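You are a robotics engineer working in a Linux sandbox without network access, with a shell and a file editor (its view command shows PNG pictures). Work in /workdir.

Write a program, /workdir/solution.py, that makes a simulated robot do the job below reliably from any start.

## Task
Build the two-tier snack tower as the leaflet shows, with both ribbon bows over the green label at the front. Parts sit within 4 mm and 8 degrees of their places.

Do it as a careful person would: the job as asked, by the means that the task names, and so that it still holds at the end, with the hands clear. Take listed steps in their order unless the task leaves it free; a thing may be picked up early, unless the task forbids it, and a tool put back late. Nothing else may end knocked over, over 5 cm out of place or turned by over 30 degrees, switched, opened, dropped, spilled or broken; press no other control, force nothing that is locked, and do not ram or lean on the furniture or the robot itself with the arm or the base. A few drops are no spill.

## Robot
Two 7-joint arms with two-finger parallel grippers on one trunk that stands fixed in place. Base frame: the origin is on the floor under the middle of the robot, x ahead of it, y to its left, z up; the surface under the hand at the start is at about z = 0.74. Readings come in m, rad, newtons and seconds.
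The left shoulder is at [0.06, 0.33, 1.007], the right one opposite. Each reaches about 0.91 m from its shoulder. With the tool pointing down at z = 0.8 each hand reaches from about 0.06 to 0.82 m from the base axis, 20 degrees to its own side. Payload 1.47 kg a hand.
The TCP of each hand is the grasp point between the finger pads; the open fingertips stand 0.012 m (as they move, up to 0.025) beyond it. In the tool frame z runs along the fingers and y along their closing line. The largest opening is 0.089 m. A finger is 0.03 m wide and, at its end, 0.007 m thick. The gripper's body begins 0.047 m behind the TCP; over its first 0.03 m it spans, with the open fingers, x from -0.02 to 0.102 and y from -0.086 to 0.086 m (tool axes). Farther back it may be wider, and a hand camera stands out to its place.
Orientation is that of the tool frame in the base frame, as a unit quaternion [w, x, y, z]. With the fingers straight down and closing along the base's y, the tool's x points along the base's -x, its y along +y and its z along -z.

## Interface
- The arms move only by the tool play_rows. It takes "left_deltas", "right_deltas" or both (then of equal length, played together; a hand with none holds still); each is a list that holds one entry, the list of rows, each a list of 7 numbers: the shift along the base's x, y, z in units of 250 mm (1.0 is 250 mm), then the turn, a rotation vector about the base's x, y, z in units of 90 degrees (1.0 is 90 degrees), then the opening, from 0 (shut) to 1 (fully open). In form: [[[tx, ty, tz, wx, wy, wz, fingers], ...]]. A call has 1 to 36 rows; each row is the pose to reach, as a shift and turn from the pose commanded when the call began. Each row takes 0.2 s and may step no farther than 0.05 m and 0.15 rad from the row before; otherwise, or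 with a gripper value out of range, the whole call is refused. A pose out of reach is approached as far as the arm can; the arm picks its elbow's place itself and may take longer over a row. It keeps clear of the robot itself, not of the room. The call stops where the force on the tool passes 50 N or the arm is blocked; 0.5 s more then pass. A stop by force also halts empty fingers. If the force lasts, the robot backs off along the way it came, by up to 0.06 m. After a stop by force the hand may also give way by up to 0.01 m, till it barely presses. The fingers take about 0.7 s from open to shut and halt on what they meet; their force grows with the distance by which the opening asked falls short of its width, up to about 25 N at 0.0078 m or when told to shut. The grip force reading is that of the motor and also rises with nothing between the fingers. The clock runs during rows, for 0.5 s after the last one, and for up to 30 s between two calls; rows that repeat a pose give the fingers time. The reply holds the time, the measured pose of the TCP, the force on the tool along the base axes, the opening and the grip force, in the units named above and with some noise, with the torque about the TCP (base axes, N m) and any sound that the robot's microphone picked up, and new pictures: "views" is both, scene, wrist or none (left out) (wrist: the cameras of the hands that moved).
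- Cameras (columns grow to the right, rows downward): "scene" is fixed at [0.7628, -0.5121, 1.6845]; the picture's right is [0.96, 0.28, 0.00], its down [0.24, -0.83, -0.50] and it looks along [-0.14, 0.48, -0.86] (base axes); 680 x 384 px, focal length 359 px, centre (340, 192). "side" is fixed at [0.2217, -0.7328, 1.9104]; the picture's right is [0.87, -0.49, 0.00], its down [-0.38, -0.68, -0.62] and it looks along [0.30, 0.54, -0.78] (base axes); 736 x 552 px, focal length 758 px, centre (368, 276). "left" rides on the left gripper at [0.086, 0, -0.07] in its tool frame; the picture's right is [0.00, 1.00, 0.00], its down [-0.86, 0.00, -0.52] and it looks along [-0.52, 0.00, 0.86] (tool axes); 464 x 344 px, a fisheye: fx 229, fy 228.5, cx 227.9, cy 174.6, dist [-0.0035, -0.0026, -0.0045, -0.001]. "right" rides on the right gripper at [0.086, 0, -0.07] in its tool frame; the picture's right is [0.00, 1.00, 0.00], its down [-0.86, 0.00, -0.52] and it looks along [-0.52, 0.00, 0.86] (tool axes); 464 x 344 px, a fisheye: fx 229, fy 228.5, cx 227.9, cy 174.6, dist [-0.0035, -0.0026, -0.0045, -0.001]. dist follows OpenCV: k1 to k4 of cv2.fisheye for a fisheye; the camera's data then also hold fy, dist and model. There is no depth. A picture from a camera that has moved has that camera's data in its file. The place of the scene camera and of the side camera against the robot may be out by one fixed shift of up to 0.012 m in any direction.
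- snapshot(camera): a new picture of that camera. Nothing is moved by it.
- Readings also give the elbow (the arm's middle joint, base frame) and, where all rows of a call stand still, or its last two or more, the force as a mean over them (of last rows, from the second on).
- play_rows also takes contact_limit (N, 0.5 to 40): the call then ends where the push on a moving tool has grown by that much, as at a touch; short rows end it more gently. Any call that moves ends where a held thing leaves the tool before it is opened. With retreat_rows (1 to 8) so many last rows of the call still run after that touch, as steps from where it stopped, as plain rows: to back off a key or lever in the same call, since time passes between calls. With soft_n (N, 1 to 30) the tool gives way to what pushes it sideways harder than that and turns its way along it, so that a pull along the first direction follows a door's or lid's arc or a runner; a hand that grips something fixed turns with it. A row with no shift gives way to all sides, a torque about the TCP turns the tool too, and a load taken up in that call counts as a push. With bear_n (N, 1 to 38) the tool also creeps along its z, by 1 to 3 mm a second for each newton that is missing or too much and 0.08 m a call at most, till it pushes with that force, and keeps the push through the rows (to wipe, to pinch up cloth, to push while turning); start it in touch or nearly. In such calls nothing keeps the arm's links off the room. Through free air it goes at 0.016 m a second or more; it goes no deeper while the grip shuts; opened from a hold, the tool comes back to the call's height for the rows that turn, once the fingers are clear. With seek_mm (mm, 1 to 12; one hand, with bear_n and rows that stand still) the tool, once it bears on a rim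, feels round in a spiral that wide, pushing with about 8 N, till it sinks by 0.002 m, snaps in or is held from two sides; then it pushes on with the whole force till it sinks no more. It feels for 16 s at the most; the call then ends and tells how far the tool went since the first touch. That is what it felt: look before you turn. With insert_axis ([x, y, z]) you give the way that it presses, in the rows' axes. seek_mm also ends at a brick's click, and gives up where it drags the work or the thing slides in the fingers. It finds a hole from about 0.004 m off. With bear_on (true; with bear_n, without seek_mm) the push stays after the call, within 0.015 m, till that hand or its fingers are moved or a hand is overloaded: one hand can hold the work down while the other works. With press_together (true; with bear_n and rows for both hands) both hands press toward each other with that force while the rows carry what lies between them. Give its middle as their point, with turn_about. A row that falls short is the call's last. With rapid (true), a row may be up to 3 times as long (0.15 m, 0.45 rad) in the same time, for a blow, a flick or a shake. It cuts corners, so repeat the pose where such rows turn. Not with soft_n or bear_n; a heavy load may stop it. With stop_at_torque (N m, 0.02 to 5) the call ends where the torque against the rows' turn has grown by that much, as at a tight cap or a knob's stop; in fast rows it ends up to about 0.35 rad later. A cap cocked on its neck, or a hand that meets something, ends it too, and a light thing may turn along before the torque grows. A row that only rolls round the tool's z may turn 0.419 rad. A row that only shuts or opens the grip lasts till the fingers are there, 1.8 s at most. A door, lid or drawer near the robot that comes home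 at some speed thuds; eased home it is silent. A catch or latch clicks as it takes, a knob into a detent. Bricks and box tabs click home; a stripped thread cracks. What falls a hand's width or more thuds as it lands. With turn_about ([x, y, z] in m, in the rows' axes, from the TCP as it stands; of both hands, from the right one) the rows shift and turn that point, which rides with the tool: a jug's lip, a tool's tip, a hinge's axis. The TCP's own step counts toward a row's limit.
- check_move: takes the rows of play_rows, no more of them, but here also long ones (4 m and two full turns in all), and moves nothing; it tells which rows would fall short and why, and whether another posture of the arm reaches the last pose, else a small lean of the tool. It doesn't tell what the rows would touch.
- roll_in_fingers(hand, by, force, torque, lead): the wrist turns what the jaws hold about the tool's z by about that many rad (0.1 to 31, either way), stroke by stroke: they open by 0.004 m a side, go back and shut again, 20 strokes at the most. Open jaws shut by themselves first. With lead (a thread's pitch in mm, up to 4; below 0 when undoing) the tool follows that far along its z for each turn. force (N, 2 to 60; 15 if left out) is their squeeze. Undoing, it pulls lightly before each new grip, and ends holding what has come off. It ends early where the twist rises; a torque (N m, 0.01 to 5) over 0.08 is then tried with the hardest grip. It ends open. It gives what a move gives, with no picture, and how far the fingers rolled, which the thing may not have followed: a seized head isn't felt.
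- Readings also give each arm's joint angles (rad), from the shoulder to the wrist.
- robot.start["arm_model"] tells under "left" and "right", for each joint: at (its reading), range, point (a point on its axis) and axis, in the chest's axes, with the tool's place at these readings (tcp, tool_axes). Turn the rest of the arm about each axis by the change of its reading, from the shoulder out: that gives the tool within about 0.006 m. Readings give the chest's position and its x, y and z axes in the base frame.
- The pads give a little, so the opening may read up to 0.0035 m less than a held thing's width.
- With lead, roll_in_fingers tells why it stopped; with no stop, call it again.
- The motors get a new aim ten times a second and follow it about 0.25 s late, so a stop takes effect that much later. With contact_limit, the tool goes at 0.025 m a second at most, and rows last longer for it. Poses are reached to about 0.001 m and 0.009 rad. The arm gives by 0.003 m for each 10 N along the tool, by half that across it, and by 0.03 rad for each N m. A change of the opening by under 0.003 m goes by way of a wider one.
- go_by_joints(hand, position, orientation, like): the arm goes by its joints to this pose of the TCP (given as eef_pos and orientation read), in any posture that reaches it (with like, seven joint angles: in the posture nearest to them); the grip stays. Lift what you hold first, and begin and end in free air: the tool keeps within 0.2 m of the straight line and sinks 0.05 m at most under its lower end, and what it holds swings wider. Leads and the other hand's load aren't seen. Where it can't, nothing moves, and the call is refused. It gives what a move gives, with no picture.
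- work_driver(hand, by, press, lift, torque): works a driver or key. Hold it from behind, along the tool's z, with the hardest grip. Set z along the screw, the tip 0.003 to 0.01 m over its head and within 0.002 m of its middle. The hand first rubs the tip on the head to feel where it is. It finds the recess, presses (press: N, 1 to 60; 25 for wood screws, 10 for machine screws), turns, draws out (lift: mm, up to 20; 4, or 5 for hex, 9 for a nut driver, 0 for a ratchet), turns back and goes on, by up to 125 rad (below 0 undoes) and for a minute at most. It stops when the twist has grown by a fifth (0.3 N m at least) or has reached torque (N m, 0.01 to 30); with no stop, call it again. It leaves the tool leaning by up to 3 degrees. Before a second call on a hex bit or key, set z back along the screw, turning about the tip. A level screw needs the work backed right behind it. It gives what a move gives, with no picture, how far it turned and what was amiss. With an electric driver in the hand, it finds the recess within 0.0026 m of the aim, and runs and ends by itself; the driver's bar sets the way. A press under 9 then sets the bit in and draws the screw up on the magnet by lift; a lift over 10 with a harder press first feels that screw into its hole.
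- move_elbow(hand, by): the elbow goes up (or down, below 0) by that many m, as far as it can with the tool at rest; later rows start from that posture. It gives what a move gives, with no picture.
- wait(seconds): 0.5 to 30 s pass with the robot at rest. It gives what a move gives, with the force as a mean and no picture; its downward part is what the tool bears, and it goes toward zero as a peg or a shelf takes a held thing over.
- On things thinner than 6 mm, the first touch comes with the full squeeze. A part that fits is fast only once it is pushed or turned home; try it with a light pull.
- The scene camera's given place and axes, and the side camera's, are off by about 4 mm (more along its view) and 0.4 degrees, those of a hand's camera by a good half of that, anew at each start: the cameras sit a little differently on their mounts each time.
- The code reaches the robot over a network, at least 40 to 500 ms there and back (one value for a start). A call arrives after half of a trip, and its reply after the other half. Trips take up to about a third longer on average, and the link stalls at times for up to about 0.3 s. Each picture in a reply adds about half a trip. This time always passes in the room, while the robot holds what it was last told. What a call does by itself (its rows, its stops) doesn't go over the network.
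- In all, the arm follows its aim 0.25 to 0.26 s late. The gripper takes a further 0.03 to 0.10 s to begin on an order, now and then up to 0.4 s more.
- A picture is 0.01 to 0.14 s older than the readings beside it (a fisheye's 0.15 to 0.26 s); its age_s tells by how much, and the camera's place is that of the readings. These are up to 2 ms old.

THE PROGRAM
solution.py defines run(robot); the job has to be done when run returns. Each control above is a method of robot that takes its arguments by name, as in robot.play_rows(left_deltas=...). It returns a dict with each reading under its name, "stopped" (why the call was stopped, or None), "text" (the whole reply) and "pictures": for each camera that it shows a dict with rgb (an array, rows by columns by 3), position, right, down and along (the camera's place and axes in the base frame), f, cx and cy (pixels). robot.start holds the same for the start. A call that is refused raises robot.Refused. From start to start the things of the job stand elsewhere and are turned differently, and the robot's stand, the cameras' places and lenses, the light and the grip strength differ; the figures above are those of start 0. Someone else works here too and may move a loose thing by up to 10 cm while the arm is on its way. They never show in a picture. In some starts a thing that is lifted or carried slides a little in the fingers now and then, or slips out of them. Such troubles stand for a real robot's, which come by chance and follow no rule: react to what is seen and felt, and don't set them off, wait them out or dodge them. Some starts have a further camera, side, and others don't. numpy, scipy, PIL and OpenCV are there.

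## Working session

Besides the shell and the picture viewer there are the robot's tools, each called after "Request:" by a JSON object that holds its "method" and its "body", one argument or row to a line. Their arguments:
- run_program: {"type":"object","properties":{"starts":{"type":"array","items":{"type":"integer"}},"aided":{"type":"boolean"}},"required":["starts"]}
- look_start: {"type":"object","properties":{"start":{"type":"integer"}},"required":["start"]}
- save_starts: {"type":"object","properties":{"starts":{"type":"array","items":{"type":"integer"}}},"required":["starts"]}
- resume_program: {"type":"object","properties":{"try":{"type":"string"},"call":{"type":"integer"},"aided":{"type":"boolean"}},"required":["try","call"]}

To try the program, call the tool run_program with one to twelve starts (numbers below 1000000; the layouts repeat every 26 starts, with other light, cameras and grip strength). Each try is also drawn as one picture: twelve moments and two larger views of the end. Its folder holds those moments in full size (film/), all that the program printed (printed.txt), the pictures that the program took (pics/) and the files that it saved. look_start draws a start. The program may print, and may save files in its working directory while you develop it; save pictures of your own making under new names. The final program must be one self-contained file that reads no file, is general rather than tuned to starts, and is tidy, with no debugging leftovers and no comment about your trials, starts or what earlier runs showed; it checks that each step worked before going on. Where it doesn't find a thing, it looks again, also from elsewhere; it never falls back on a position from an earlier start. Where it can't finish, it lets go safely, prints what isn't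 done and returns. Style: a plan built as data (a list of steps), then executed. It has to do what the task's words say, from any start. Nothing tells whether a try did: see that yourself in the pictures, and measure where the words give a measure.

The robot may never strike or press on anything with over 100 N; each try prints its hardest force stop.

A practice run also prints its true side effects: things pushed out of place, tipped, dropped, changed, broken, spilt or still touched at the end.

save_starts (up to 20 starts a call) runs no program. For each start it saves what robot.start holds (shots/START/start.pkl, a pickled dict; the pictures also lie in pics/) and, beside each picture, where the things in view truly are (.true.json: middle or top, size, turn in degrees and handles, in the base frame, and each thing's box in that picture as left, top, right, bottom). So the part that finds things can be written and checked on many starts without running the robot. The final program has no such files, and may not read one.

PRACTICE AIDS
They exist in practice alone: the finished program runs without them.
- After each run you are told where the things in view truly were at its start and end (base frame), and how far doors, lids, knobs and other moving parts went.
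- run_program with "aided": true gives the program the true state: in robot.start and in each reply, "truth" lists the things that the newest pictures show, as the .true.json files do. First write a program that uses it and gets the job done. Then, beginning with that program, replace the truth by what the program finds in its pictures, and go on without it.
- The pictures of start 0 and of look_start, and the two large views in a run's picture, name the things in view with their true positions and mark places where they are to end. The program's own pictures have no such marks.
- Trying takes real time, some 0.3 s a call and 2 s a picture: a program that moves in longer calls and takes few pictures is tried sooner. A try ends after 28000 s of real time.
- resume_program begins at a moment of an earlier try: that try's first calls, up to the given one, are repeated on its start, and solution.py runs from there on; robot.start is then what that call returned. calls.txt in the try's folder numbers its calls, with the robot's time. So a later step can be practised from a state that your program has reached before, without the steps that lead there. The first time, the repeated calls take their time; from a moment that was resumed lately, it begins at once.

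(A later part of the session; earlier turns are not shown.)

Request:
{"method": "run_program", "body": {
  "starts": [55,57,45,30,34,44]
}}

```text
start 55: the program ran to its end; ended at 1194 s after 703 calls; force stops 0; side effects: none; picture: runs/016_start55/film.png
truly, at the start (base frame, m): tower base middle [0.591, -0.05, 0.765], turned -90.0 degrees; pandan wafer pack middle [0.852, 0.185, 0.759], turned -94.0 degrees; chocolate wafer pack middle [0.836, 0.262, 0.759], turned 161.0 degrees; pandan wafer pack middle [0.643, 0.204, 0.795], turned 47.0 degrees; chocolate wafer pack middle [0.779, 0.449, 0.759], turned 170.0 degrees; pandan wafer pack middle [0.748, -0.05, 0.795], turned -112.0 degrees; chocolate wafer pack middle [0.383, 0.24, 0.759], turned -92.0 degrees; pandan wafer pack middle [0.611, 0.283, 0.795], turned 82.0 degrees; chocolate wafer pack middle [0.693, 0.206, 0.795], turned 73.0 degrees; toffee bar middle [0.51, 0.105, 0.784], turned 175.0 degrees; toffee bar middle [0.592, 0.192, 0.784], turned 27.0 degrees; toffee bar middle [0.531, 0.264, 0.784], turned -162.0 degrees; toffee bar middle [0.455, 0.009, 0.784], turned 56.0 degrees; card column middle [0.491, -0.23, 0.796], turned -5.0 degrees; upper tier middle [0.687, -0.239, 0.799], turned -90.0 degrees; large ribbon hoop middle [0.577, -0.38, 0.762], turned -90.0 degrees
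truly, at the end (base frame, m): tower base middle [0.591, -0.049, 0.765], turned -90.0 degrees; pandan wafer pack middle [0.526, -0.05, 0.809], turned -90.0 degrees; chocolate wafer pack middle [0.545, -0.097, 0.809], turned -45.0 degrees; pandan wafer pack middle [0.591, 0.016, 0.809], turned 0.0 degrees; chocolate wafer pack middle [0.545, -0.002, 0.809], turned 45.0 degrees; pandan wafer pack middle [0.591, -0.116, 0.809], turned 0.0 degrees; chocolate wafer pack middle [0.638, -0.002, 0.809], turned -45.0 degrees; pandan wafer pack middle [0.657, -0.049, 0.809], turned -90.0 degrees; chocolate wafer pack middle [0.638, -0.096, 0.809], turned -135.0 degrees; toffee bar middle [0.592, -0.085, 0.9], turned 180.0 degrees; toffee bar middle [0.555, -0.049, 0.9], turned 90.0 degrees; toffee bar middle [0.592, -0.014, 0.9], turned 180.0 degrees; toffee bar middle [0.627, -0.05, 0.9], turned -91.0 degrees; card column middle [0.591, -0.049, 0.81], turned -180.0 degrees; upper tier middle [0.591, -0.05, 0.897], turned 0.0 degrees; large ribbon hoop middle [0.582, -0.049, 0.794], turned -90.0 degrees
Trouble, put a green pack at the front of the base: the green pack is not where it was.
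Trouble, put a brown pack at the front right of the base: the brown pack is not where it was.
Trouble, put a brown pack at the front right of the base: the brown pack is not where it was.
Trouble, put a brown pack at the front right of the base: the brown pack slipped out of the fingers.
Trouble, put a brown pack at the front right of the base: the brown pack is not where it was.
Trouble, put a brown pack at the front left of the base: no grip on the brown pack was found.
The tower is built.

start 57: the program ran to its end; ended at 500 s after 235 calls; force stops 0; side effects: none; picture: runs/016_start57/film.png
truly, at the start (base frame, m): tower base middle [0.475, 0.078, 0.765], turned 66.0 degrees; pandan wafer pack middle [0.836, 0.323, 0.751], turned -86.0 degrees; chocolate wafer pack middle [0.566, 0.539, 0.786], turned 89.0 degrees; pandan wafer pack middle [0.645, 0.407, 0.795], turned -50.0 degrees; chocolate wafer pack middle [0.617, 0.53, 0.786], turned -80.0 degrees; pandan wafer pack middle [0.647, 0.343, 0.795], turned 76.0 degrees; chocolate wafer pack middle [0.487, 0.277, 0.795], turned -96.0 degrees; pandan wafer pack middle [0.595, 0.396, 0.795], turned 107.0 degrees; chocolate wafer pack middle [0.799, 0.399, 0.786], turned 60.0 degrees; toffee bar middle [0.67, 0.188, 0.784], turned -34.0 degrees; toffee bar middle [0.667, 0.539, 0.775], turned -106.0 degrees; toffee bar middle [0.754, 0.117, 0.784], turned 119.0 degrees; toffee bar middle [0.493, 0.34, 0.784], turned -98.0 degrees; card column middle [0.468, -0.135, 0.796], turned 135.0 degrees; upper tier middle [0.69, -0.15, 0.799], turned -90.0 degrees; large ribbon hoop middle [0.581, -0.29, 0.762], turned -90.0 degrees
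truly, at the end (base frame, m): tower base middle [0.519, 0.078, 0.765], turned -90.0 degrees; pandan wafer pack middle [0.913, 0.294, 0.751], turned -86.0 degrees; chocolate wafer pack middle [0.566, 0.539, 0.786], turned 89.0 degrees; pandan wafer pack middle [0.519, 0.143, 0.809], turned 1.0 degrees; chocolate wafer pack middle [0.617, 0.53, 0.786], turned -80.0 degrees; pandan wafer pack middle [0.585, 0.078, 0.809], turned 90.0 degrees; chocolate wafer pack middle [0.487, 0.277, 0.795], turned -96.0 degrees; pandan wafer pack middle [0.519, 0.012, 0.809], turned -180.0 degrees; chocolate wafer pack middle [0.799, 0.399, 0.786], turned 60.0 degrees; toffee bar middle [0.67, 0.188, 0.784], turned -34.0 degrees; toffee bar middle [0.667, 0.539, 0.775], turned -106.0 degrees; toffee bar middle [0.754, 0.117, 0.784], turned 119.0 degrees; toffee bar middle [0.493, 0.34, 0.784], turned -98.0 degrees; card column middle [0.52, 0.078, 0.81], turned 90.0 degrees; upper tier middle [0.69, -0.15, 0.799], turned -90.0 degrees; large ribbon hoop middle [0.581, -0.29, 0.762], turned -90.0 degrees
Trouble, put a green pack at the back of the base: the green pack slipped out of the fingers.
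Trouble, put a green pack at the front of the base: the green pack is not where it was.
Trouble, put a green pack at the front of the base: no grip on the green pack was found.
Trouble, put a green pack at the front of the base: no grip on the green pack was found.
Trouble, put a green pack at the front of the base: no grip on the green pack was found.
Trouble, put a green pack at the front of the base: no grip on the green pack was found.
Trouble, put a green pack at the front of the base: no grip on the green pack was found.
Trouble, put a green pack at the front of the base: no grip on the green pack was found.
Trouble, put a green pack at the front of the base: no grip on the green pack was found.
Trouble, put a green pack at the front of the base: no grip on the green pack was found.
Not done: put a green pack at the front of the base.
Not done: put a brown pack at the back right of the base.
Not done: put a brown pack at the back left of the base.
Not done: put a brown pack at the front right of the base.
Not done: put a brown pack at the front left of the base.
Not done: lower the large hoop round the packs.
Not done: set the upper tier on the column.
Not done: put a toffee bar at the back of the upper tier.
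Not done: put a toffee bar at the right of the upper tier.
Not done: put a toffee bar at the left of the upper tier.
Not done: put a toffee bar at the front of the upper tier.
Not done: lower the small hoop round the bars.
Not done: put the crescent in the post.
Not done: check the whole tower.

start 45: the program ran to its end; ended at 2006 s after 1090 calls; force stops 0; side effects: none; picture: runs/016_start45/film.png
truly, at the start (base frame, m): tower base middle [0.491, -0.186, 0.765], turned 5.0 degrees; pandan wafer pack middle [0.594, 0.067, 0.795], turned -76.0 degrees; chocolate wafer pack middle [0.645, -0.01, 0.795], turned -69.0 degrees; pandan wafer pack middle [0.848, 0.262, 0.751], turned 96.0 degrees; chocolate wafer pack middle [0.568, 0.284, 0.795], turned 72.0 degrees; pandan wafer pack middle [0.712, 0.181, 0.795], turned -81.0 degrees; chocolate wafer pack middle [0.518, 0.369, 0.786], turned 153.0 degrees; pandan wafer pack middle [0.655, 0.213, 0.795], turned 180.0 degrees; chocolate wafer pack middle [0.484, 0.277, 0.795], turned -21.0 degrees; toffee bar middle [0.712, 0.4, 0.775], turned 41.0 degrees; toffee bar middle [0.516, 0.125, 0.784], turned -74.0 degrees; toffee bar middle [0.403, 0.21, 0.748], turned -93.0 degrees; toffee bar middle [0.903, 0.197, 0.775], turned 107.0 degrees; card column middle [0.739, -0.133, 0.796], turned 161.0 degrees; upper tier middle [0.687, -0.262, 0.799], turned -90.0 degrees; large ribbon hoop middle [0.579, -0.403, 0.762], turned -90.0 degrees
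truly, at the end (base frame, m): tower base middle [0.523, -0.154, 0.765], turned -90.0 degrees; pandan wafer pack middle [0.589, -0.155, 0.809], turned 90.0 degrees; chocolate wafer pack middle [0.57, -0.201, 0.809], turned -135.0 degrees; pandan wafer pack middle [0.523, -0.088, 0.809], turned 0.0 degrees; chocolate wafer pack middle [0.57, -0.107, 0.809], turned -45.0 degrees; pandan wafer pack middle [0.522, -0.221, 0.809], turned -180.0 degrees; chocolate wafer pack middle [0.476, -0.202, 0.809], turned 135.0 degrees; pandan wafer pack middle [0.457, -0.155, 0.809], turned -90.0 degrees; chocolate wafer pack middle [0.476, -0.107, 0.809], turned -135.0 degrees; toffee bar middle [0.523, -0.19, 0.9], turned 0.0 degrees; toffee bar middle [0.56, -0.155, 0.9], turned -90.0 degrees; toffee bar middle [0.524, -0.118, 0.9], turned 0.0 degrees; toffee bar middle [0.487, -0.155, 0.9], turned -90.0 degrees; card column middle [0.523, -0.154, 0.81], turned 0.0 degrees; upper tier middle [0.523, -0.155, 0.897], turned 90.0 degrees; large ribbon hoop middle [0.513, -0.155, 0.794], turned -90.0 degrees
Trouble, stand the column in the base's middle: the card column slipped out of the fingers.
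Trouble, put a green pack at the left of the base: the green pack slipped out of the fingers.
Trouble, put a brown pack at the back left of the base: the brown pack slipped out of the fingers.
Trouble, put a toffee bar at the front of the upper tier: the toffee bar is not where it was.
Trouble, put a toffee bar at the front of the upper tier: the toffee bar looks different from close by.
Trouble, check the whole tower: a part is out of its place.
Trouble, check the whole tower: a part is out of its place.
Trouble, put a brown pack at the back right of the base: no grip on the brown pack was found.
Trouble, put a brown pack at the back right of the base: no grip on the brown pack was found.
Trouble, put a brown pack at the back right of the base: the brown pack is not where it was.
Trouble, put a brown pack at the back right of the base: the brown pack is not where it was.
Trouble, put a brown pack at the back right of the base: the brown pack is not where it was.
Trouble, put a brown pack at the back right of the base: no grip on the brown pack was found.
Trouble, put a brown pack at the back right of the base: no grip on the brown pack was found.
Trouble, put a brown pack at the back right of the base: no grip on the brown pack was found.
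Not done: put a brown pack at the back right of the base.
Not done: check the whole tower.

start 30: the program ran to its end; ended at 1364 s after 679 calls; force stops 0; side effects: none; picture: runs/016_start30/film.png
truly, at the start (base frame, m): tower base middle [0.595, 0.04, 0.765], turned -90.0 degrees; pandan wafer pack middle [0.382, 0.317, 0.751], turned -91.0 degrees; chocolate wafer pack middle [0.689, 0.593, 0.759], turned -180.0 degrees; pandan wafer pack middle [0.688, 0.509, 0.77], turned 179.0 degrees; chocolate wafer pack middle [0.909, 0.338, 0.786], turned 112.0 degrees; pandan wafer pack middle [0.853, 0.319, 0.786], turned -148.0 degrees; chocolate wafer pack middle [0.647, 0.193, 0.795], turned -179.0 degrees; pandan wafer pack middle [0.594, 0.541, 0.786], turned 6.0 degrees; chocolate wafer pack middle [0.509, 0.212, 0.795], turned 137.0 degrees; toffee bar middle [0.617, 0.476, 0.775], turned 180.0 degrees; toffee bar middle [0.503, 0.422, 0.784], turned -179.0 degrees; toffee bar middle [0.518, 0.506, 0.748], turned 5.0 degrees; toffee bar middle [0.835, 0.363, 0.748], turned -86.0 degrees; card column middle [0.468, -0.139, 0.796], turned -12.0 degrees; upper tier middle [0.69, -0.15, 0.799], turned -90.0 degrees; large ribbon hoop middle [0.581, -0.29, 0.762], turned -90.0 degrees
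truly, at the end (base frame, m): tower base middle [0.595, 0.04, 0.765], turned -90.0 degrees; pandan wafer pack middle [0.529, 0.04, 0.809], turned -90.0 degrees; chocolate wafer pack middle [0.548, 0.087, 0.809], turned 45.0 degrees; pandan wafer pack middle [0.595, -0.025, 0.809], turned 180.0 degrees; chocolate wafer pack middle [0.549, -0.007, 0.809], turned 135.0 degrees; pandan wafer pack middle [0.594, 0.107, 0.809], turned 0.0 degrees; chocolate wafer pack middle [0.641, -0.007, 0.809], turned -135.0 degrees; pandan wafer pack middle [0.66, 0.039, 0.809], turned -90.0 degrees; chocolate wafer pack middle [0.641, 0.086, 0.809], turned 135.0 degrees; toffee bar middle [0.595, 0.005, 0.9], turned 179.0 degrees; toffee bar middle [0.632, 0.039, 0.9], turned -91.0 degrees; toffee bar middle [0.596, 0.077, 0.9], turned 0.0 degrees; toffee bar middle [0.559, 0.042, 0.9], turned -90.0 degrees; card column middle [0.595, 0.041, 0.81], turned 180.0 degrees; upper tier middle [0.595, 0.041, 0.897], turned -91.0 degrees; large ribbon hoop middle [0.586, 0.041, 0.794], turned -89.0 degrees
Trouble, put a toffee bar at the left of the upper tier: the toffee bar looks different from close by.
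Trouble, put the crescent in the post: the crescent topper is not where it was.
Trouble, put the crescent in the post: no grip on the crescent topper was found.
Trouble, put the crescent in the post: no grip on the crescent topper was found.
Trouble, put the crescent in the post: no grip on the crescent topper was found.
Trouble, put the crescent in the post: no grip on the crescent topper was found.
Trouble, put the crescent in the post: no grip on the crescent topper was found.
Trouble, put the crescent in the post: no grip on the crescent topper was found.
Trouble, put the crescent in the post: no grip on the crescent topper was found.
Trouble, put the crescent in the post: no grip on the crescent topper was found.
Not done: put the crescent in the post.
Not done: check the whole tower.

start 34: the program ran to its end; ended at 528 s after 310 calls; force stops 0; side effects: none; picture: runs/016_start34/film.png
truly, at the start (base frame, m): tower base middle [0.645, -0.01, 0.765], turned -90.0 degrees; pandan wafer pack middle [0.613, 0.22, 0.795], turned 23.0 degrees; chocolate wafer pack middle [0.593, 0.376, 0.795], turned -173.0 degrees; pandan wafer pack middle [0.761, 0.293, 0.795], turned 84.0 degrees; chocolate wafer pack middle [0.6, 0.157, 0.795], turned 1.0 degrees; pandan wafer pack middle [0.761, 0.135, 0.795], turned 90.0 degrees; chocolate wafer pack middle [0.44, 0.216, 0.786], turned -27.0 degrees; pandan wafer pack middle [0.892, 0.296, 0.751], turned 86.0 degrees; chocolate wafer pack middle [0.736, 0.497, 0.751], turned 0.0 degrees; toffee bar middle [0.549, 0.138, 0.784], turned -105.0 degrees; toffee bar middle [0.458, 0.088, 0.748], turned -86.0 degrees; toffee bar middle [0.784, 0.04, 0.784], turned 28.0 degrees; toffee bar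 middle [0.548, 0.238, 0.784], turned -116.0 degrees; card column middle [0.471, -0.106, 0.787], turned -151.0 degrees; upper tier middle [0.74, -0.2, 0.799], turned -90.0 degrees; large ribbon hoop middle [0.631, -0.34, 0.762], turned -90.0 degrees
truly, at the end (base frame, m): tower base middle [0.645, -0.01, 0.765], turned -90.0 degrees; pandan wafer pack middle [0.645, -0.076, 0.809], turned -180.0 degrees; chocolate wafer pack middle [0.693, 0.037, 0.809], turned 135.0 degrees; pandan wafer pack middle [0.712, -0.009, 0.809], turned 90.0 degrees; chocolate wafer pack middle [0.693, -0.056, 0.809], turned 45.0 degrees; pandan wafer pack middle [0.645, 0.057, 0.809], turned 0.0 degrees; chocolate wafer pack middle [0.599, -0.056, 0.809], turned 135.0 degrees; pandan wafer pack middle [0.58, -0.009, 0.809], turned -90.0 degrees; chocolate wafer pack middle [0.802, 0.508, 0.751], turned -2.0 degrees; toffee bar middle [0.549, 0.138, 0.784], turned -105.0 degrees; toffee bar middle [0.458, 0.088, 0.748], turned -86.0 degrees; toffee bar middle [0.784, 0.04, 0.784], turned 28.0 degrees; toffee bar middle [0.548, 0.238, 0.784], turned -116.0 degrees; card column middle [0.645, -0.009, 0.81], turned 180.0 degrees; upper tier middle [0.74, -0.2, 0.799], turned -90.0 degrees; large ribbon hoop middle [0.631, -0.34, 0.762], turned -90.0 degrees
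Trouble, put a brown pack at the front left of the base: the brown pack is not where it was.
Trouble, put a brown pack at the front left of the base: no grip on the brown pack was found.
Trouble, put a brown pack at the front left of the base: no grip on the brown pack was found.
Trouble, put a brown pack at the front left of the base: no grip on the brown pack was found.
Trouble, put a brown pack at the front left of the base: no grip on the brown pack was found.
Trouble, put a brown pack at the front left of the base: no grip on the brown pack was found.
Trouble, put a brown pack at the front left of the base: no grip on the brown pack was found.
Trouble, put a brown pack at the front left of the base: no grip on the brown pack was found.
Trouble, put a brown pack at the front left of the base: no grip on the brown pack was found.
Not done: put a brown pack at the front left of the base.
Not done: lower the large hoop round the packs.
Not done: set the upper tier on the column.
Not done: put a toffee bar at the back of the upper tier.
Not done: put a toffee bar at the right of the upper tier.
Not done: put a toffee bar at the left of the upper tier.
Not done: put a toffee bar at the front of the upper tier.
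Not done: lower the small hoop round the bars.
Not done: put the crescent in the post.
Not done: check the whole tower.

start 44: the program ran to its end; ended at 760 s after 473 calls; force stops 0; side effects: none; picture: runs/016_start44/film.png
truly, at the start (base frame, m): tower base middle [0.595, -0.06, 0.765], turned -90.0 degrees; pandan wafer pack middle [0.797, 0.2, 0.786], turned 69.0 degrees; chocolate wafer pack middle [0.721, 0.431, 0.786], turned -70.0 degrees; pandan wafer pack middle [0.88, 0.22, 0.786], turned -157.0 degrees; chocolate wafer pack middle [0.757, -0.023, 0.795], turned 84.0 degrees; pandan wafer pack middle [0.737, -0.129, 0.795], turned -124.0 degrees; chocolate wafer pack middle [0.549, 0.446, 0.759], turned -176.0 degrees; pandan wafer pack middle [0.65, 0.336, 0.795], turned 162.0 degrees; chocolate wafer pack middle [0.496, 0.407, 0.786], turned -81.0 degrees; toffee bar middle [0.66, 0.281, 0.784], turned 123.0 degrees; toffee bar middle [0.523, 0.228, 0.784], turned 35.0 degrees; toffee bar middle [0.743, 0.248, 0.784], turned 109.0 degrees; toffee bar middle [0.494, 0.087, 0.784], turned 131.0 degrees; card column middle [0.504, -0.223, 0.796], turned -89.0 degrees; upper tier middle [0.69, -0.25, 0.799], turned -90.0 degrees; large ribbon hoop middle [0.581, -0.39, 0.762], turned -90.0 degrees
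truly, at the end (base frame, m): tower base middle [0.595, -0.06, 0.765], turned -90.0 degrees; pandan wafer pack middle [0.595, -0.126, 0.809], turned 0.0 degrees; chocolate wafer pack middle [0.642, -0.106, 0.809], turned 45.0 degrees; pandan wafer pack middle [0.529, -0.059, 0.809], turned -90.0 degrees; chocolate wafer pack middle [0.549, -0.106, 0.809], turned 135.0 degrees; pandan wafer pack middle [0.66, -0.06, 0.809], turned -90.0 degrees; chocolate wafer pack middle [0.549, -0.013, 0.809], turned 45.0 degrees; pandan wafer pack middle [0.595, 0.006, 0.809], turned 180.0 degrees; chocolate wafer pack middle [0.641, -0.013, 0.809], turned -45.0 degrees; toffee bar middle [0.595, -0.024, 0.9], turned 180.0 degrees; toffee bar middle [0.595, -0.096, 0.9], turned 0.0 degrees; toffee bar middle [0.559, -0.06, 0.9], turned 90.0 degrees; toffee bar middle [0.631, -0.059, 0.9], turned 90.0 degrees; card column middle [0.596, -0.059, 0.81], turned -90.0 degrees; upper tier middle [0.595, -0.06, 0.897], turned -180.0 degrees; large ribbon hoop middle [0.586, -0.06, 0.794], turned -89.0 degrees
The tower is built.
```

```bash
cd /workdir; ls; ls runs | tail -12; wc -l dev/p*.py; ls dev/tools
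```

```text
dev
pics
runs
shots
solution.py
start0
014_start5
014_start9
015_start26
015_start29
015_start31
015_start35
016_start30
016_start34
016_start44
016_start45
016_start55
016_start57
    37 dev/p0_debug.py
   129 dev/p1_geometry.py
   133 dev/p2_robot.py
   144 dev/p3_view.py
   195 dev/p4_shapes.py
   230 dev/p5_fit.py
   280 dev/p6_scene.py
   203 dev/p7_hand.py
   316 dev/p8_planner.py
   490 dev/p9_builder.py
  2157 total
collect.py
ed.py
exp1.py
exp2.py
fake.py
leaf.pkl
rec.py
runfake.sh
runscene.sh
scenetest.py
sheet.py
sum.py
sum.sh
```

```bash
cd /workdir/dev; cat p9_builder.py
```

```text
# ---------------------------------------------------------------- the plan

@dataclass(eq=False)
class Step:
    """What to do, and the Builder's method for it.

    A step that installs a part names its shape, what bears it, its place in that thing's
    frame, and how deep it slides in on its way there.
    """
    words: str
    action: str
    shape: Shape = None
    host: Shape = None
    offset: np.ndarray = None
    depth: float = 0.0


def ring_of(shape, host, radius, top, depth, sides):
    return [Step(f"put a {shape.name} at the {side} of the {host.name}", "advance", shape, host,
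                 pocket(radius, angle, top - depth), depth) for side, angle in sides.items()]


SIDES = {"back": 180, "right": 90, "left": 270, "front": 0}
CORNERS = {"back right": 135, "back left": 225, "front right": 45, "front left": 315}
PLAN = [
    Step("find the parts", "survey"),
    Step("turn the base's label to the front", "turn_base"),
    Step("stand the column in the base's middle", "advance", COLUMN, BASE,
         shift(z=BASE_TOP - BASE_POCKET_DEPTH), BASE_POCKET_DEPTH),
    *ring_of(GREEN_PACK, BASE, BASE_POCKET_RING, BASE_TOP, BASE_POCKET_DEPTH, SIDES),
    *ring_of(BROWN_PACK, BASE, BASE_POCKET_RING, BASE_TOP, BASE_POCKET_DEPTH, CORNERS),
    Step("lower the large hoop round the packs", "advance", LARGE_HOOP, BASE,
         shift(z=BASE_TOP), GREEN_PACK.size[2] - BASE_POCKET_DEPTH),
    Step("set the upper tier on the column", "advance", TIER, COLUMN,
         shift(z=COLUMN.size[2] - TIER_SOCKET_DEPTH), TIER_SOCKET_DEPTH),
    *ring_of(TOFFEE, TIER, TIER_POCKET_RING, TIER_TOP, TIER_POCKET_DEPTH, SIDES),
    Step("lower the small hoop round the bars", "advance", SMALL_HOOP, TIER,
         shift(z=TIER_TOP), TOFFEE.size[2] - TIER_POCKET_DEPTH),
    Step("put the crescent in the post", "advance", TOPPER, TIER,
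         shift(z=POST_TOP + PIN_PROUD), PIN_LENGTH - PIN_PROUD),
    Step("check the whole tower", "check_tower"),
]
MOST_TRIES = 9

# The hands' cameras survey the table from these places, counted from the mat's middle: x, y, heading, tilt.
SURVEY = {
    "right": [(-0.17, -0.12, 0, 35), (-0.13, -0.36, 20, 35), (0.10, -0.34, 0, 35), (0.06, -0.14, 30, 30)],
    "left": [(-0.17, 0.16, 0, 35), (-0.12, 0.44, 0, 35), (-0.02, 0.27, 0, 25), (0.09, 0.47, 0, 30),
             (0.14, 0.27, 0, 35), (0.08, 0.06, -30, 30)],
}
SURVEY_HEIGHT = 1.06


# ---------------------------------------------------------------- looking about

class Lookout:
    """Moves the hands through free air and keeps the scene up to date."""

    def __init__(self, robot):
        self.link = Link(robot)
        self.hands = [Hand(self.link, side) for side in ("right", "left")]
        self.scene = Scene(PLAN)
        self.planner = Planner(self.scene, self.hands)

    def other(self, hand):
        return next(other for other in self.hands if other is not hand)

    def airspace(self, hand):
        """What a travelling hand keeps off: all that is known, and the height that any loose thing can have."""
        (near, far), sides = TABLE_SPAN
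        unknown = [block((near, far), sides, (0, 0.114))]
        if not self.scene.all(LEAFLET):
            unknown.append(block((0.25, far), (-0.29, 0.29), (0, 0.28)))
        robot = POLE, self.other(hand).solids()[0], self.other(hand).arm.foot
        return np.vstack([self.scene.room(), placed(self.scene.mat, unknown), self.scene.solids(), *robot])

    def park(self, hand):
        if apart(hand.aim, hand.home)[0] > 0.01:
            hand.travel(hand.home, hand.arm.solve(hand.home)[0][0], self.airspace(hand))

    def go(self, hand, target, joints):
        self.park(self.other(hand))
        hand.travel(target, joints, self.airspace(hand))

    def look(self, hand):
        return hand.look(*self.other(hand).solids()[0])

    def stand_at(self, hand, place, yaw, tilt):
        """Take a hand's camera to about this place; tell whether there was a way."""
        inward = unit((hand.arm.shoulder - place) * [1, 1, 0])
        changes = list(itertools.product((0, 0.03, 0.06, 0.1, 0.15), (0, 0.05), (0, 20, -20), (0, 10, -10, 20)))
        tools = np.array([pose(place + pull * inward + rise * Z) @ turn(Z, yaw + spin) @ turn(Y, -tilt - lean)
                          @ POINTING_DOWN @ pose(-LENS[:3, 3]) for pull, rise, spin, lean in changes])
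        self.park(self.other(hand))
        joints, costs = self.planner.rate(hand, tools, [*fingers(hand.width), *hand.load], self.airspace(hand))
        costs = 0.3 * costs + np.abs(changes) @ [20, 10, 0.03, 0.04]
        for index in np.argsort(costs)[:min(3, np.isfinite(costs).sum())]:
            with contextlib.suppress(Blocked):
                self.go(hand, tools[index], joints[index])
                return True
        return False

    def look_from(self, hand, place, yaw, tilt):
        """A picture from about this place of the camera, in a list that is empty if there is no way there."""
        if not self.stand_at(hand, place, yaw, tilt):
            return []
        if not hand.held and hand.opening < FULL_OPENING:
            hand.glide(opening=FULL_OPENING)
        return [self.look(hand)]

    def sweep(self, offset=(0, 0), spin=0):
        """Pictures of the whole table."""
        return [view for hand in self.hands for x, y, yaw, tilt in SURVEY[hand.side]
                for view in self.look_from(hand, np.r_[self.scene.mat[:2, 3] + (x, y) + offset, SURVEY_HEIGHT], yaw + spin, tilt)]

    def circle(self, point, distance=0.13):
        """Pictures of a point from three sides."""
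        hand = min(self.hands, key=lambda hand: np.linalg.norm(hand.arm.shoulder - point) + bool(hand.held))
        bearing = hand.bearing(point)
        height, views = max(SURVEY_HEIGHT, self.planner.headroom(point) + 0.17), []
        for back, aside, spin in ((0.2, 1, -20), (1, 0, 0), (0.2, -1, 20)):
            place = np.r_[point[:2], height] + turn(Z, bearing)[:3, :3] @ (-back * distance, aside * distance, 0)
            views += self.look_from(hand, place, bearing + spin, 30 + 15 * back)
        return views

    def calibrate(self, views):
        """Learn from the base, seen from three sides, how each camera sits on its hand; tell whether that worked."""
        base = self.scene.search(BASE, views)
        if base is None:
            return False
        base = shift(*apply(base, BASE.middle)[:2], MAT_TOP) @ turn(Z, heading(base))
        for hand in self.hands[::-1]:
            bearing = hand.bearing(base[:3, 3])
            for spin, ahead, tilt in ((-100, 0.05, 10), (0, 0.02, 25), (100, 0.05, 10)):
                place = apply(pose(base[:3, 3] * [1, 1, 0]) @ turn(Z, bearing + spin), (ahead, 0, 1.0))
                views += self.look_from(hand, place, bearing + spin, tilt)
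            own, frame = [view for view in views if view.camera is hand.camera], base
            hand.camera.mount = pose()
            for reach in (8, 3):
                result = fit(BASE, frame, own, reach=reach, mount_spread=(0.003, 0.003, 0.005, 0.005, 0.005, 0.005))
                frame = result.frame
            note("calibrated", hand.side, len(own), frame[:3, 3], heading(frame), result.support, hand.camera.mount[:3, 3])  #dbg
            if result.support < 0.75:
                return False
        return True

    def find_label(self):
        """Look at the base's sides, the likeliest first, until one shows the label."""
        base = self.scene.one(BASE)
        for frame in spun(base.frame, (0, 90, 270, 180)):
            place = apply(frame, (-0.24, 0, 0.27))
            hand = min(self.hands, key=lambda hand: np.linalg.norm(hand.arm.shoulder - place))
            views = self.look_from(hand, place, 0, 30 + 15 * frame[0, 0])
            right, wrong = presence(LABEL, frame, views, self.scene.solids(base))
            note("label", heading(frame), right, wrong)  #dbg
            if right > max(12, 0.5 * wrong):
                base.frame = frame
                return
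        self.scene.things.remove(base)
        raise Trouble("the base's label is not in sight")

    def survey(self, step):
        """Find the mat, set the cameras right and find all the parts."""
        pictures = self.link.robot.start["pictures"]
        if "scene" not in pictures: pictures = self.link.robot.snapshot(camera="scene")["pictures"]  #dbg
        arms = [row for hand in self.hands for row in hand.solids()[0]]
        self.scene.find_mat([View(picture, Camera(), arms) for picture in pictures.values()])
        note("mat", self.scene.mat[:3, 3])  #dbg
        for offset, spin in (((0, 0), 0), ((-0.04, 0.05), -15), ((-0.03, -0.06), 15)):
            views = self.sweep(offset, spin)
            if self.calibrate(views):
                break
        self.scene.find_mat(views)
        self.scene.find_leaflet(views)
        self.scene.complete(views)
        self.refresh()

    def update(self, views):
        self.scene.carried = [hand.held.shape for hand in self.hands if hand.held]
        self.scene.update(views)

    def refresh(self, *points):
        """Look closely at these points, and then all over the table for whatever is still missing."""
        for point in points:
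            self.update(self.circle(point))
        for offset, spin in (((0, 0), 0), ((-0.04, 0.06), -20)):
            if self.scene.missing():
                note("missing", [shape.name for shape in self.scene.missing()])  #dbg
                self.update(self.sweep(offset, spin))


# ---------------------------------------------------------------- building

class Builder(Lookout):
    """Carries out the plan."""

    def __init__(self, robot):
        super().__init__(robot)
        self.suspects, self.doubted = [], []

    def doubt(self, *things):
        """Forget some things, to be looked for afresh where they were."""
        self.suspects = [thing.middle for thing in things]
        self.scene.things = [thing for thing in self.scene.things if thing not in things]

    def inspect(self, hand):
        """A picture, after making sure that it shows the things where they are thought to be.

        A thing that a closer look has already borne out is not doubted again.
        """
        view = self.look(hand)
        gone = [thing for thing in self.scene.review([view], placed(hand.tool, hand.load)) if thing not in self.doubted]
        if gone:
            thing = next((thing for thing in gone if thing.shape is BASE), gone[0])
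            self.suspects = [thing.middle]
            self.doubted += gone
            raise Trouble(f"the {thing.shape.name} is not where it was")
        return view

    def track(self, thing, view, hand, spread):
        """Fit a thing anew; tell whether the picture bears it out or shows too little of it to say."""
        result = fit(thing.shape, thing.frame, [view], spread, np.vstack([self.scene.solids(thing), placed(hand.tool, hand.load)]))
        note("track", thing.shape.name, (result.frame - thing.frame)[:3, 3] * 1e3, apart(result.frame, thing.frame)[1], result.support, result.count)  #dbg
        if result.support > 0.45 and result.count > 12:
            thing.frame = result.frame
        return result.support > 0.45 or result.count <= 12

    def measure(self, hand, view):
        """Find how the held part sits in the fingers; tell how far that is from what was thought."""
        tool, expected = hand.tool, hand.tool @ hand.held.frame
        result = fit_held(hand.held.shape, expected, tool, view, self.scene.solids())
        note("measure", hand.held.shape.name, (inv(tool) @ result.frame - hand.held.frame)[:3, 3] * 1e3, apart(result.frame, expected)[1], result.support, result.count)  #dbg
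        if result.support > 0.35:
            hand.held.frame = inv(tool) @ result.frame
        distance, angle = apart(tool @ hand.held.frame, expected)
        return distance + 0.001 * angle

    def fetch(self, pick):
        """Grip a thing after a close look at it, and lift it."""
        hand, thing, grip = pick.route.hand, pick.thing, pick.grip
        self.suspects = [thing.middle]
        note("fetch", hand.side, thing.shape.name, thing.middle, "slant", slant(thing.frame @ grip.frame), grip.width, grip.gap, pick.route.cost)  #dbg
        self.go(hand, pick.route.stops[0], pick.route.joints)
        hand.glide(opening=grip.opening)
        view = self.inspect(hand)
        level = self.scene.at_rest(thing.shape, thing.frame) is not None and thing.shape is not TOPPER
        if not self.track(thing, view, hand, np.array(LEVEL_SPREAD if level else SEATED_SPREAD) * 0.7):
            self.doubt(thing)
            raise Trouble(f"the {thing.shape.name} looks different from close by")
        pick = self.planner.pick(hand, thing, grip)
        if not pick:
            raise Trouble(f"the {thing.shape.name} cannot be gripped as planned")
        if not hand.glide(*pick.route.stops[:2], step=0.02, rest=1):
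            raise Blocked(f"the {hand.side} arm did not get to the {thing.shape.name}")
        self.inspect(hand)
        if not hand.glide(pick.route.stops[2], step=0.005, contact_limit=3.5):
            hand.glide(pick.route.stops[1])
            self.doubt(thing)
            raise Trouble(f"the fingers met something at the {thing.shape.name}")
        hand.glide(opening=0)
        note("gripped", hand.width - grip.width, (hand.tool - hand.aim)[:3, 3] * 1e3, apart(hand.tool, hand.aim)[1], hand.read("force"))  #dbg
        if not -0.006 < hand.width - grip.width < (2 * grip.gap - 0.004 if grip.skew else 0.004):
            self.let_go(hand, grip.opening)
            self.doubt(thing)
            raise Trouble(f"the fingers missed the {thing.shape.name}")
        self.scene.things.remove(thing)
        hand.held = Thing(thing.shape, pose((inv(hand.tool) @ hand.aim)[:3, 3] * [1, 0, 1]) @ inv(grip.frame))
        hand.glide(*pick.lift.stops[1:2], step=0.008)
        if pick.lift.stops[2:]:
            hand.glide(*pick.lift.stops[2:], step=0.02)

    def let_go(self, hand, opening):
        """Open the fingers and draw them back; a held thing stays where it is. Returns that thing."""
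        thing = hand.held and Thing(hand.held.shape, hand.tool @ hand.held.frame)
        hand.held = None
        hand.glide(opening=opening)
        hand.glide(hand.aim @ shift(z=-0.035), step=0.012)
        if thing:
            self.scene.things.append(thing)
        self.rise(hand)
        return thing

    def rise(self, hand):
        """Go up until the gripper and its load are above the things round them."""
        solids, height = [*fingers(hand.width), *hand.load], self.planner.headroom(hand.aim[:3, 3])
        if lowest(placed(hand.aim, solids + HOUSING)) < height - 0.003:
            tops = self.planner.raised(hand, hand.aim, solids, height)
            hand.glide(tops[int(np.isfinite(hand.arm.solve(tops, hand.joints)[1]).argmax())], step=0.02)

    def steer(self, hand, goal, **options):
        """Move the held part to a pose, allowing for the lasting half of how far the tool stands off its aim."""
        (offset,) = between(pose(), inv(hand.tool) @ hand.aim, [0.5])
        return hand.glide(goal @ inv(hand.held.frame) @ offset, **options)

    def set_down(self, hand, step):
        """Stand or lay the held thing on a free spot."""
        for _ in range(3):
            route = self.planner.setting_down(hand, hand.held.shape, hand.held.frame, hand.width, step)
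            if not route:
                raise Trouble(f"there is no place to put the {hand.held.shape.name} down")
            goal = route.stops[-1] @ hand.held.frame
            self.suspects = [(goal[:3, 3] + hand.tool[:3, 3]) / 2]
            note("set down", goal[:3, 3], goal[:3, 2], slant(route.stops[-1]))  #dbg
            self.go(hand, route.stops[0], route.joints)
            self.suspects = [goal[:3, 3]]
            if self.measure(hand, self.inspect(hand)) < 0.008:
                break
        if not self.steer(hand, shift(z=0.012) @ goal, step=0.02, rest=1):
            raise Blocked(f"the {hand.held.shape.name} did not get down to the table")
        if self.steer(hand, shift(z=-0.016) @ goal, step=0.002, contact_limit=2):
            raise Trouble(f"the {hand.held.shape.name} did not touch the table")
        note("down at", (hand.tool @ hand.held.frame - goal)[:3, 3] * 1e3)  #dbg
        hand.held.frame = inv(hand.tool) @ goal
        thing = self.let_go(hand, hand.width + 2 * RELEASE_GAP + 0.002)
        if self.track(thing, view := self.inspect(hand), hand, LEVEL_SPREAD) and thing.shape in BOXES:
            self.scene.orient(thing, [view])

    def sight(self, hand, step):
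        """A picture, to which the part that is to bear a step's part has been fitted."""
        view, host = self.inspect(hand), self.scene.one(step.host)
        seen = self.scene.follow([view], placed(hand.tool, hand.load))
        if step.host is COLUMN:
            seen = self.track(host, view, hand, np.array(SEATED_SPREAD) / 2)
        if not seen:
            raise Trouble(f"the {step.host.name} is not where it was")
        return view

    def align(self, hand, step):
        """Bring the held part above its place; tell whether its hold allows that."""
        if step.shape is TIER:
            point = self.scene.place(step)[:3, 3]
            self.suspects = [point]
            if self.stand_at(hand, point + 0.22 * Z, hand.bearing(point), 0):
                self.measure(hand, self.sight(hand, step))
        for _ in range(4):
            way = self.planner.installing(hand, hand.held.frame, hand.width, step)
            if not way:
                return False
            route, hand.held.frame = way[0], hand.held.frame @ way[1]
            self.suspects = [(route.stops[0][:3, 3] + hand.tool[:3, 3]) / 2]
            self.go(hand, route.stops[0], route.joints)
            self.suspects = [self.scene.place(step)[:3, 3]]
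            if self.measure(hand, self.sight(hand, step)) < 0.006:
                return True
        return False

    def insert(self, hand, step, seeking):
        """Lower the held part into its place, if seeking by feeling round on the rim; tell whether it went in."""
        def gap():
            return (hand.tool @ hand.held.frame - self.scene.place(step))[2, 3]

        self.steer(hand, shift(z=step.depth + 0.007) @ self.scene.place(step), step=0.015, rest=1)
        if step.shape in BOXES:
            self.sight(hand, step)
        goal, entered = self.scene.place(step), step.depth - 0.005
        self.steer(hand, shift(z=step.depth + 0.006) @ goal, rest=1)
        self.steer(hand, shift(z=-0.003) @ goal, step=0.0025, contact_limit=3)
        note("INSERT", step.words, (hand.tool @ hand.held.frame - goal)[:3, 3] * 1e3, apart(hand.tool @ hand.held.frame, goal)[1], hand.read("force"))  #dbg
        if gap() > entered and seeking and step.shape not in HOOPS:
            hand.seek()
            note("SOUGHT", (hand.tool @ hand.held.frame - goal)[:3, 3] * 1e3, apart(hand.tool @ hand.held.frame, goal)[1], hand.read("force"))  #dbg
        if 0.0025 < gap() < entered:
            hand.glide(shift(z=-gap() - 0.004) @ hand.aim, step=0.0025, contact_limit=4)
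            note("PUSHED", (hand.tool @ hand.held.frame - goal)[:3, 3] * 1e3, hand.read("force"))  #dbg
        if gap() < min(entered, 0.008):
            return True
        hand.glide(shift(z=step.depth + 0.005 - gap()) @ hand.aim, step=0.008)
        self.rise(hand)
        return False

    def install(self, hand, step):
        """Put the held part in its place and check it there; tell whether it left the hand."""
        for seeking in (step.shape is TOPPER, True, False, True, True):
            if not self.align(hand, step):
                return False
            if self.insert(hand, step, seeking):
                break
        else:
            return False
        hand.held.frame = inv(hand.tool) @ self.scene.place(step)
        thing = self.let_go(hand, hand.width + 2 * RELEASE_GAP)
        view = self.look(hand)
        self.scene.follow([view], NOTHING)
        thing.frame = self.scene.place(step)
        if self.track(thing, view, hand, SEATED_SPREAD):
            self.scene.recognise()
        if thing.step is not step:
            self.doubt(thing)
            raise Trouble(f"the {step.shape.name} does not sit right")
        return True

    def turn_base(self, step):
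        """Turn the base's label to the front, and draw the base a little into reach where that helps."""
        self.find_label()
        goal = self.planner.base_goal()
        for strokes in range(5):
            distance, angle = apart(self.scene.one(BASE).frame, goal)
            if distance < 0.012 and angle < 5:
                return strokes and self.find_label()
            pick, stops = self.planner.base_move(goal)
            hand = pick.route.hand
            self.fetch(pick)
            hand.glide(*stops[1:], step=0.01, rest=1)
            hand.glide(shift(z=-0.016) @ hand.aim, step=0.003, contact_limit=6)
            frame = hand.tool @ hand.held.frame
            hand.held.frame = inv(hand.tool) @ shift(*frame[:2, 3], MAT_TOP) @ turn(Z, heading(frame))
            base = self.let_go(hand, pick.grip.opening)
            self.suspects = [base.middle]
            self.track(base, self.inspect(hand), hand, LEVEL_SPREAD)
        raise Trouble("the base did not get to its place")

    def advance(self, step):
        """One pick and one placing on the way to a step's end."""
        if self.scene.place(step) is None:
            raise Trouble(f"the {step.host.name} is not in its place")
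        if not any(hand.held for hand in self.hands):
            pick = self.planner.next_pick(step)
            if not pick:
                self.doubt(*self.scene.loose(step.shape))
                raise Trouble(f"no grip on the {step.shape.name} was found")
            self.fetch(pick)
        hand = next(hand for hand in self.hands if hand.held)
        if hand.held.shape is not step.shape or not self.install(hand, step):
            self.set_down(hand, step)

    def check_tower(self, step):
        """Look at the tower from three sides and measure every part against its place."""
        views = self.circle(self.scene.one(TIER).middle, 0.16)
        self.update(views)
        for thing in self.scene.tower():
            result = fit(thing.shape, thing.frame, views, SEATED_SPREAD, self.scene.solids(thing))
            if result.support > 0.7 and result.count > 25:
                thing.frame = result.frame
            if thing.step: note("final", thing.shape.name, (thing.frame - self.scene.place(thing.step))[:3, 3] * 1e3, apart(thing.frame, self.scene.place(thing.step))[1], result.support, result.count)  #dbg
        for thing in [thing for thing in self.scene.tower()
                      if thing.step and not fits(thing.shape, thing.frame, self.scene.place(thing.step))]:
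            thing.step = None
        if self.scene.open_steps():
            raise Trouble("a part is out of its place")

    def attempt(self, action, step):
        """Try something; after trouble, get the hands up and see how things stand. Tell whether it went well."""
        try:
            action(step)
            self.doubted = []
            return True
        except Trouble as trouble:
            print(f"Trouble, {step.words}: {trouble}.")
        with contextlib.suppress(Trouble):
            for hand in self.hands:
                self.rise(hand)
            points, self.suspects = self.suspects, []
            self.refresh(*points)
        return False

    def build(self):
        """Work through the plan, always at its first open step; tell which steps are left."""
        finished, tries = set(), collections.Counter()
        while steps := [step for step in PLAN if (step in self.scene.open_steps() if step.host else step not in finished)]:
            step = steps[0]
            tries[step] += 1
            if tries[step] > MOST_TRIES:
                break
            note("STEP", step.words, self.link.state["clock"])  #dbg
            if self.attempt(getattr(self, step.action), step):
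                finished.add(step)
        return steps

    def withdraw(self):
        """Put down what is still held and take the hands away."""
        for hand in self.hands:
            for _ in range(4):
                if hand.held:
                    self.attempt(functools.partial(self.set_down, hand), Step("put the held part down", "set_down"))
            with contextlib.suppress(Trouble):
                self.rise(hand)
                self.park(hand)


def run(robot):
    robot = Recorder(robot)  #dbg
    builder = Builder(robot)
    Recorder.builder = builder  #dbg
    left = builder.build()
    builder.withdraw()
    for step in left:
        print(f"Not done: {step.words}.")
    if not left:
        print("The tower is built.")
    audit(builder)  #dbg
```

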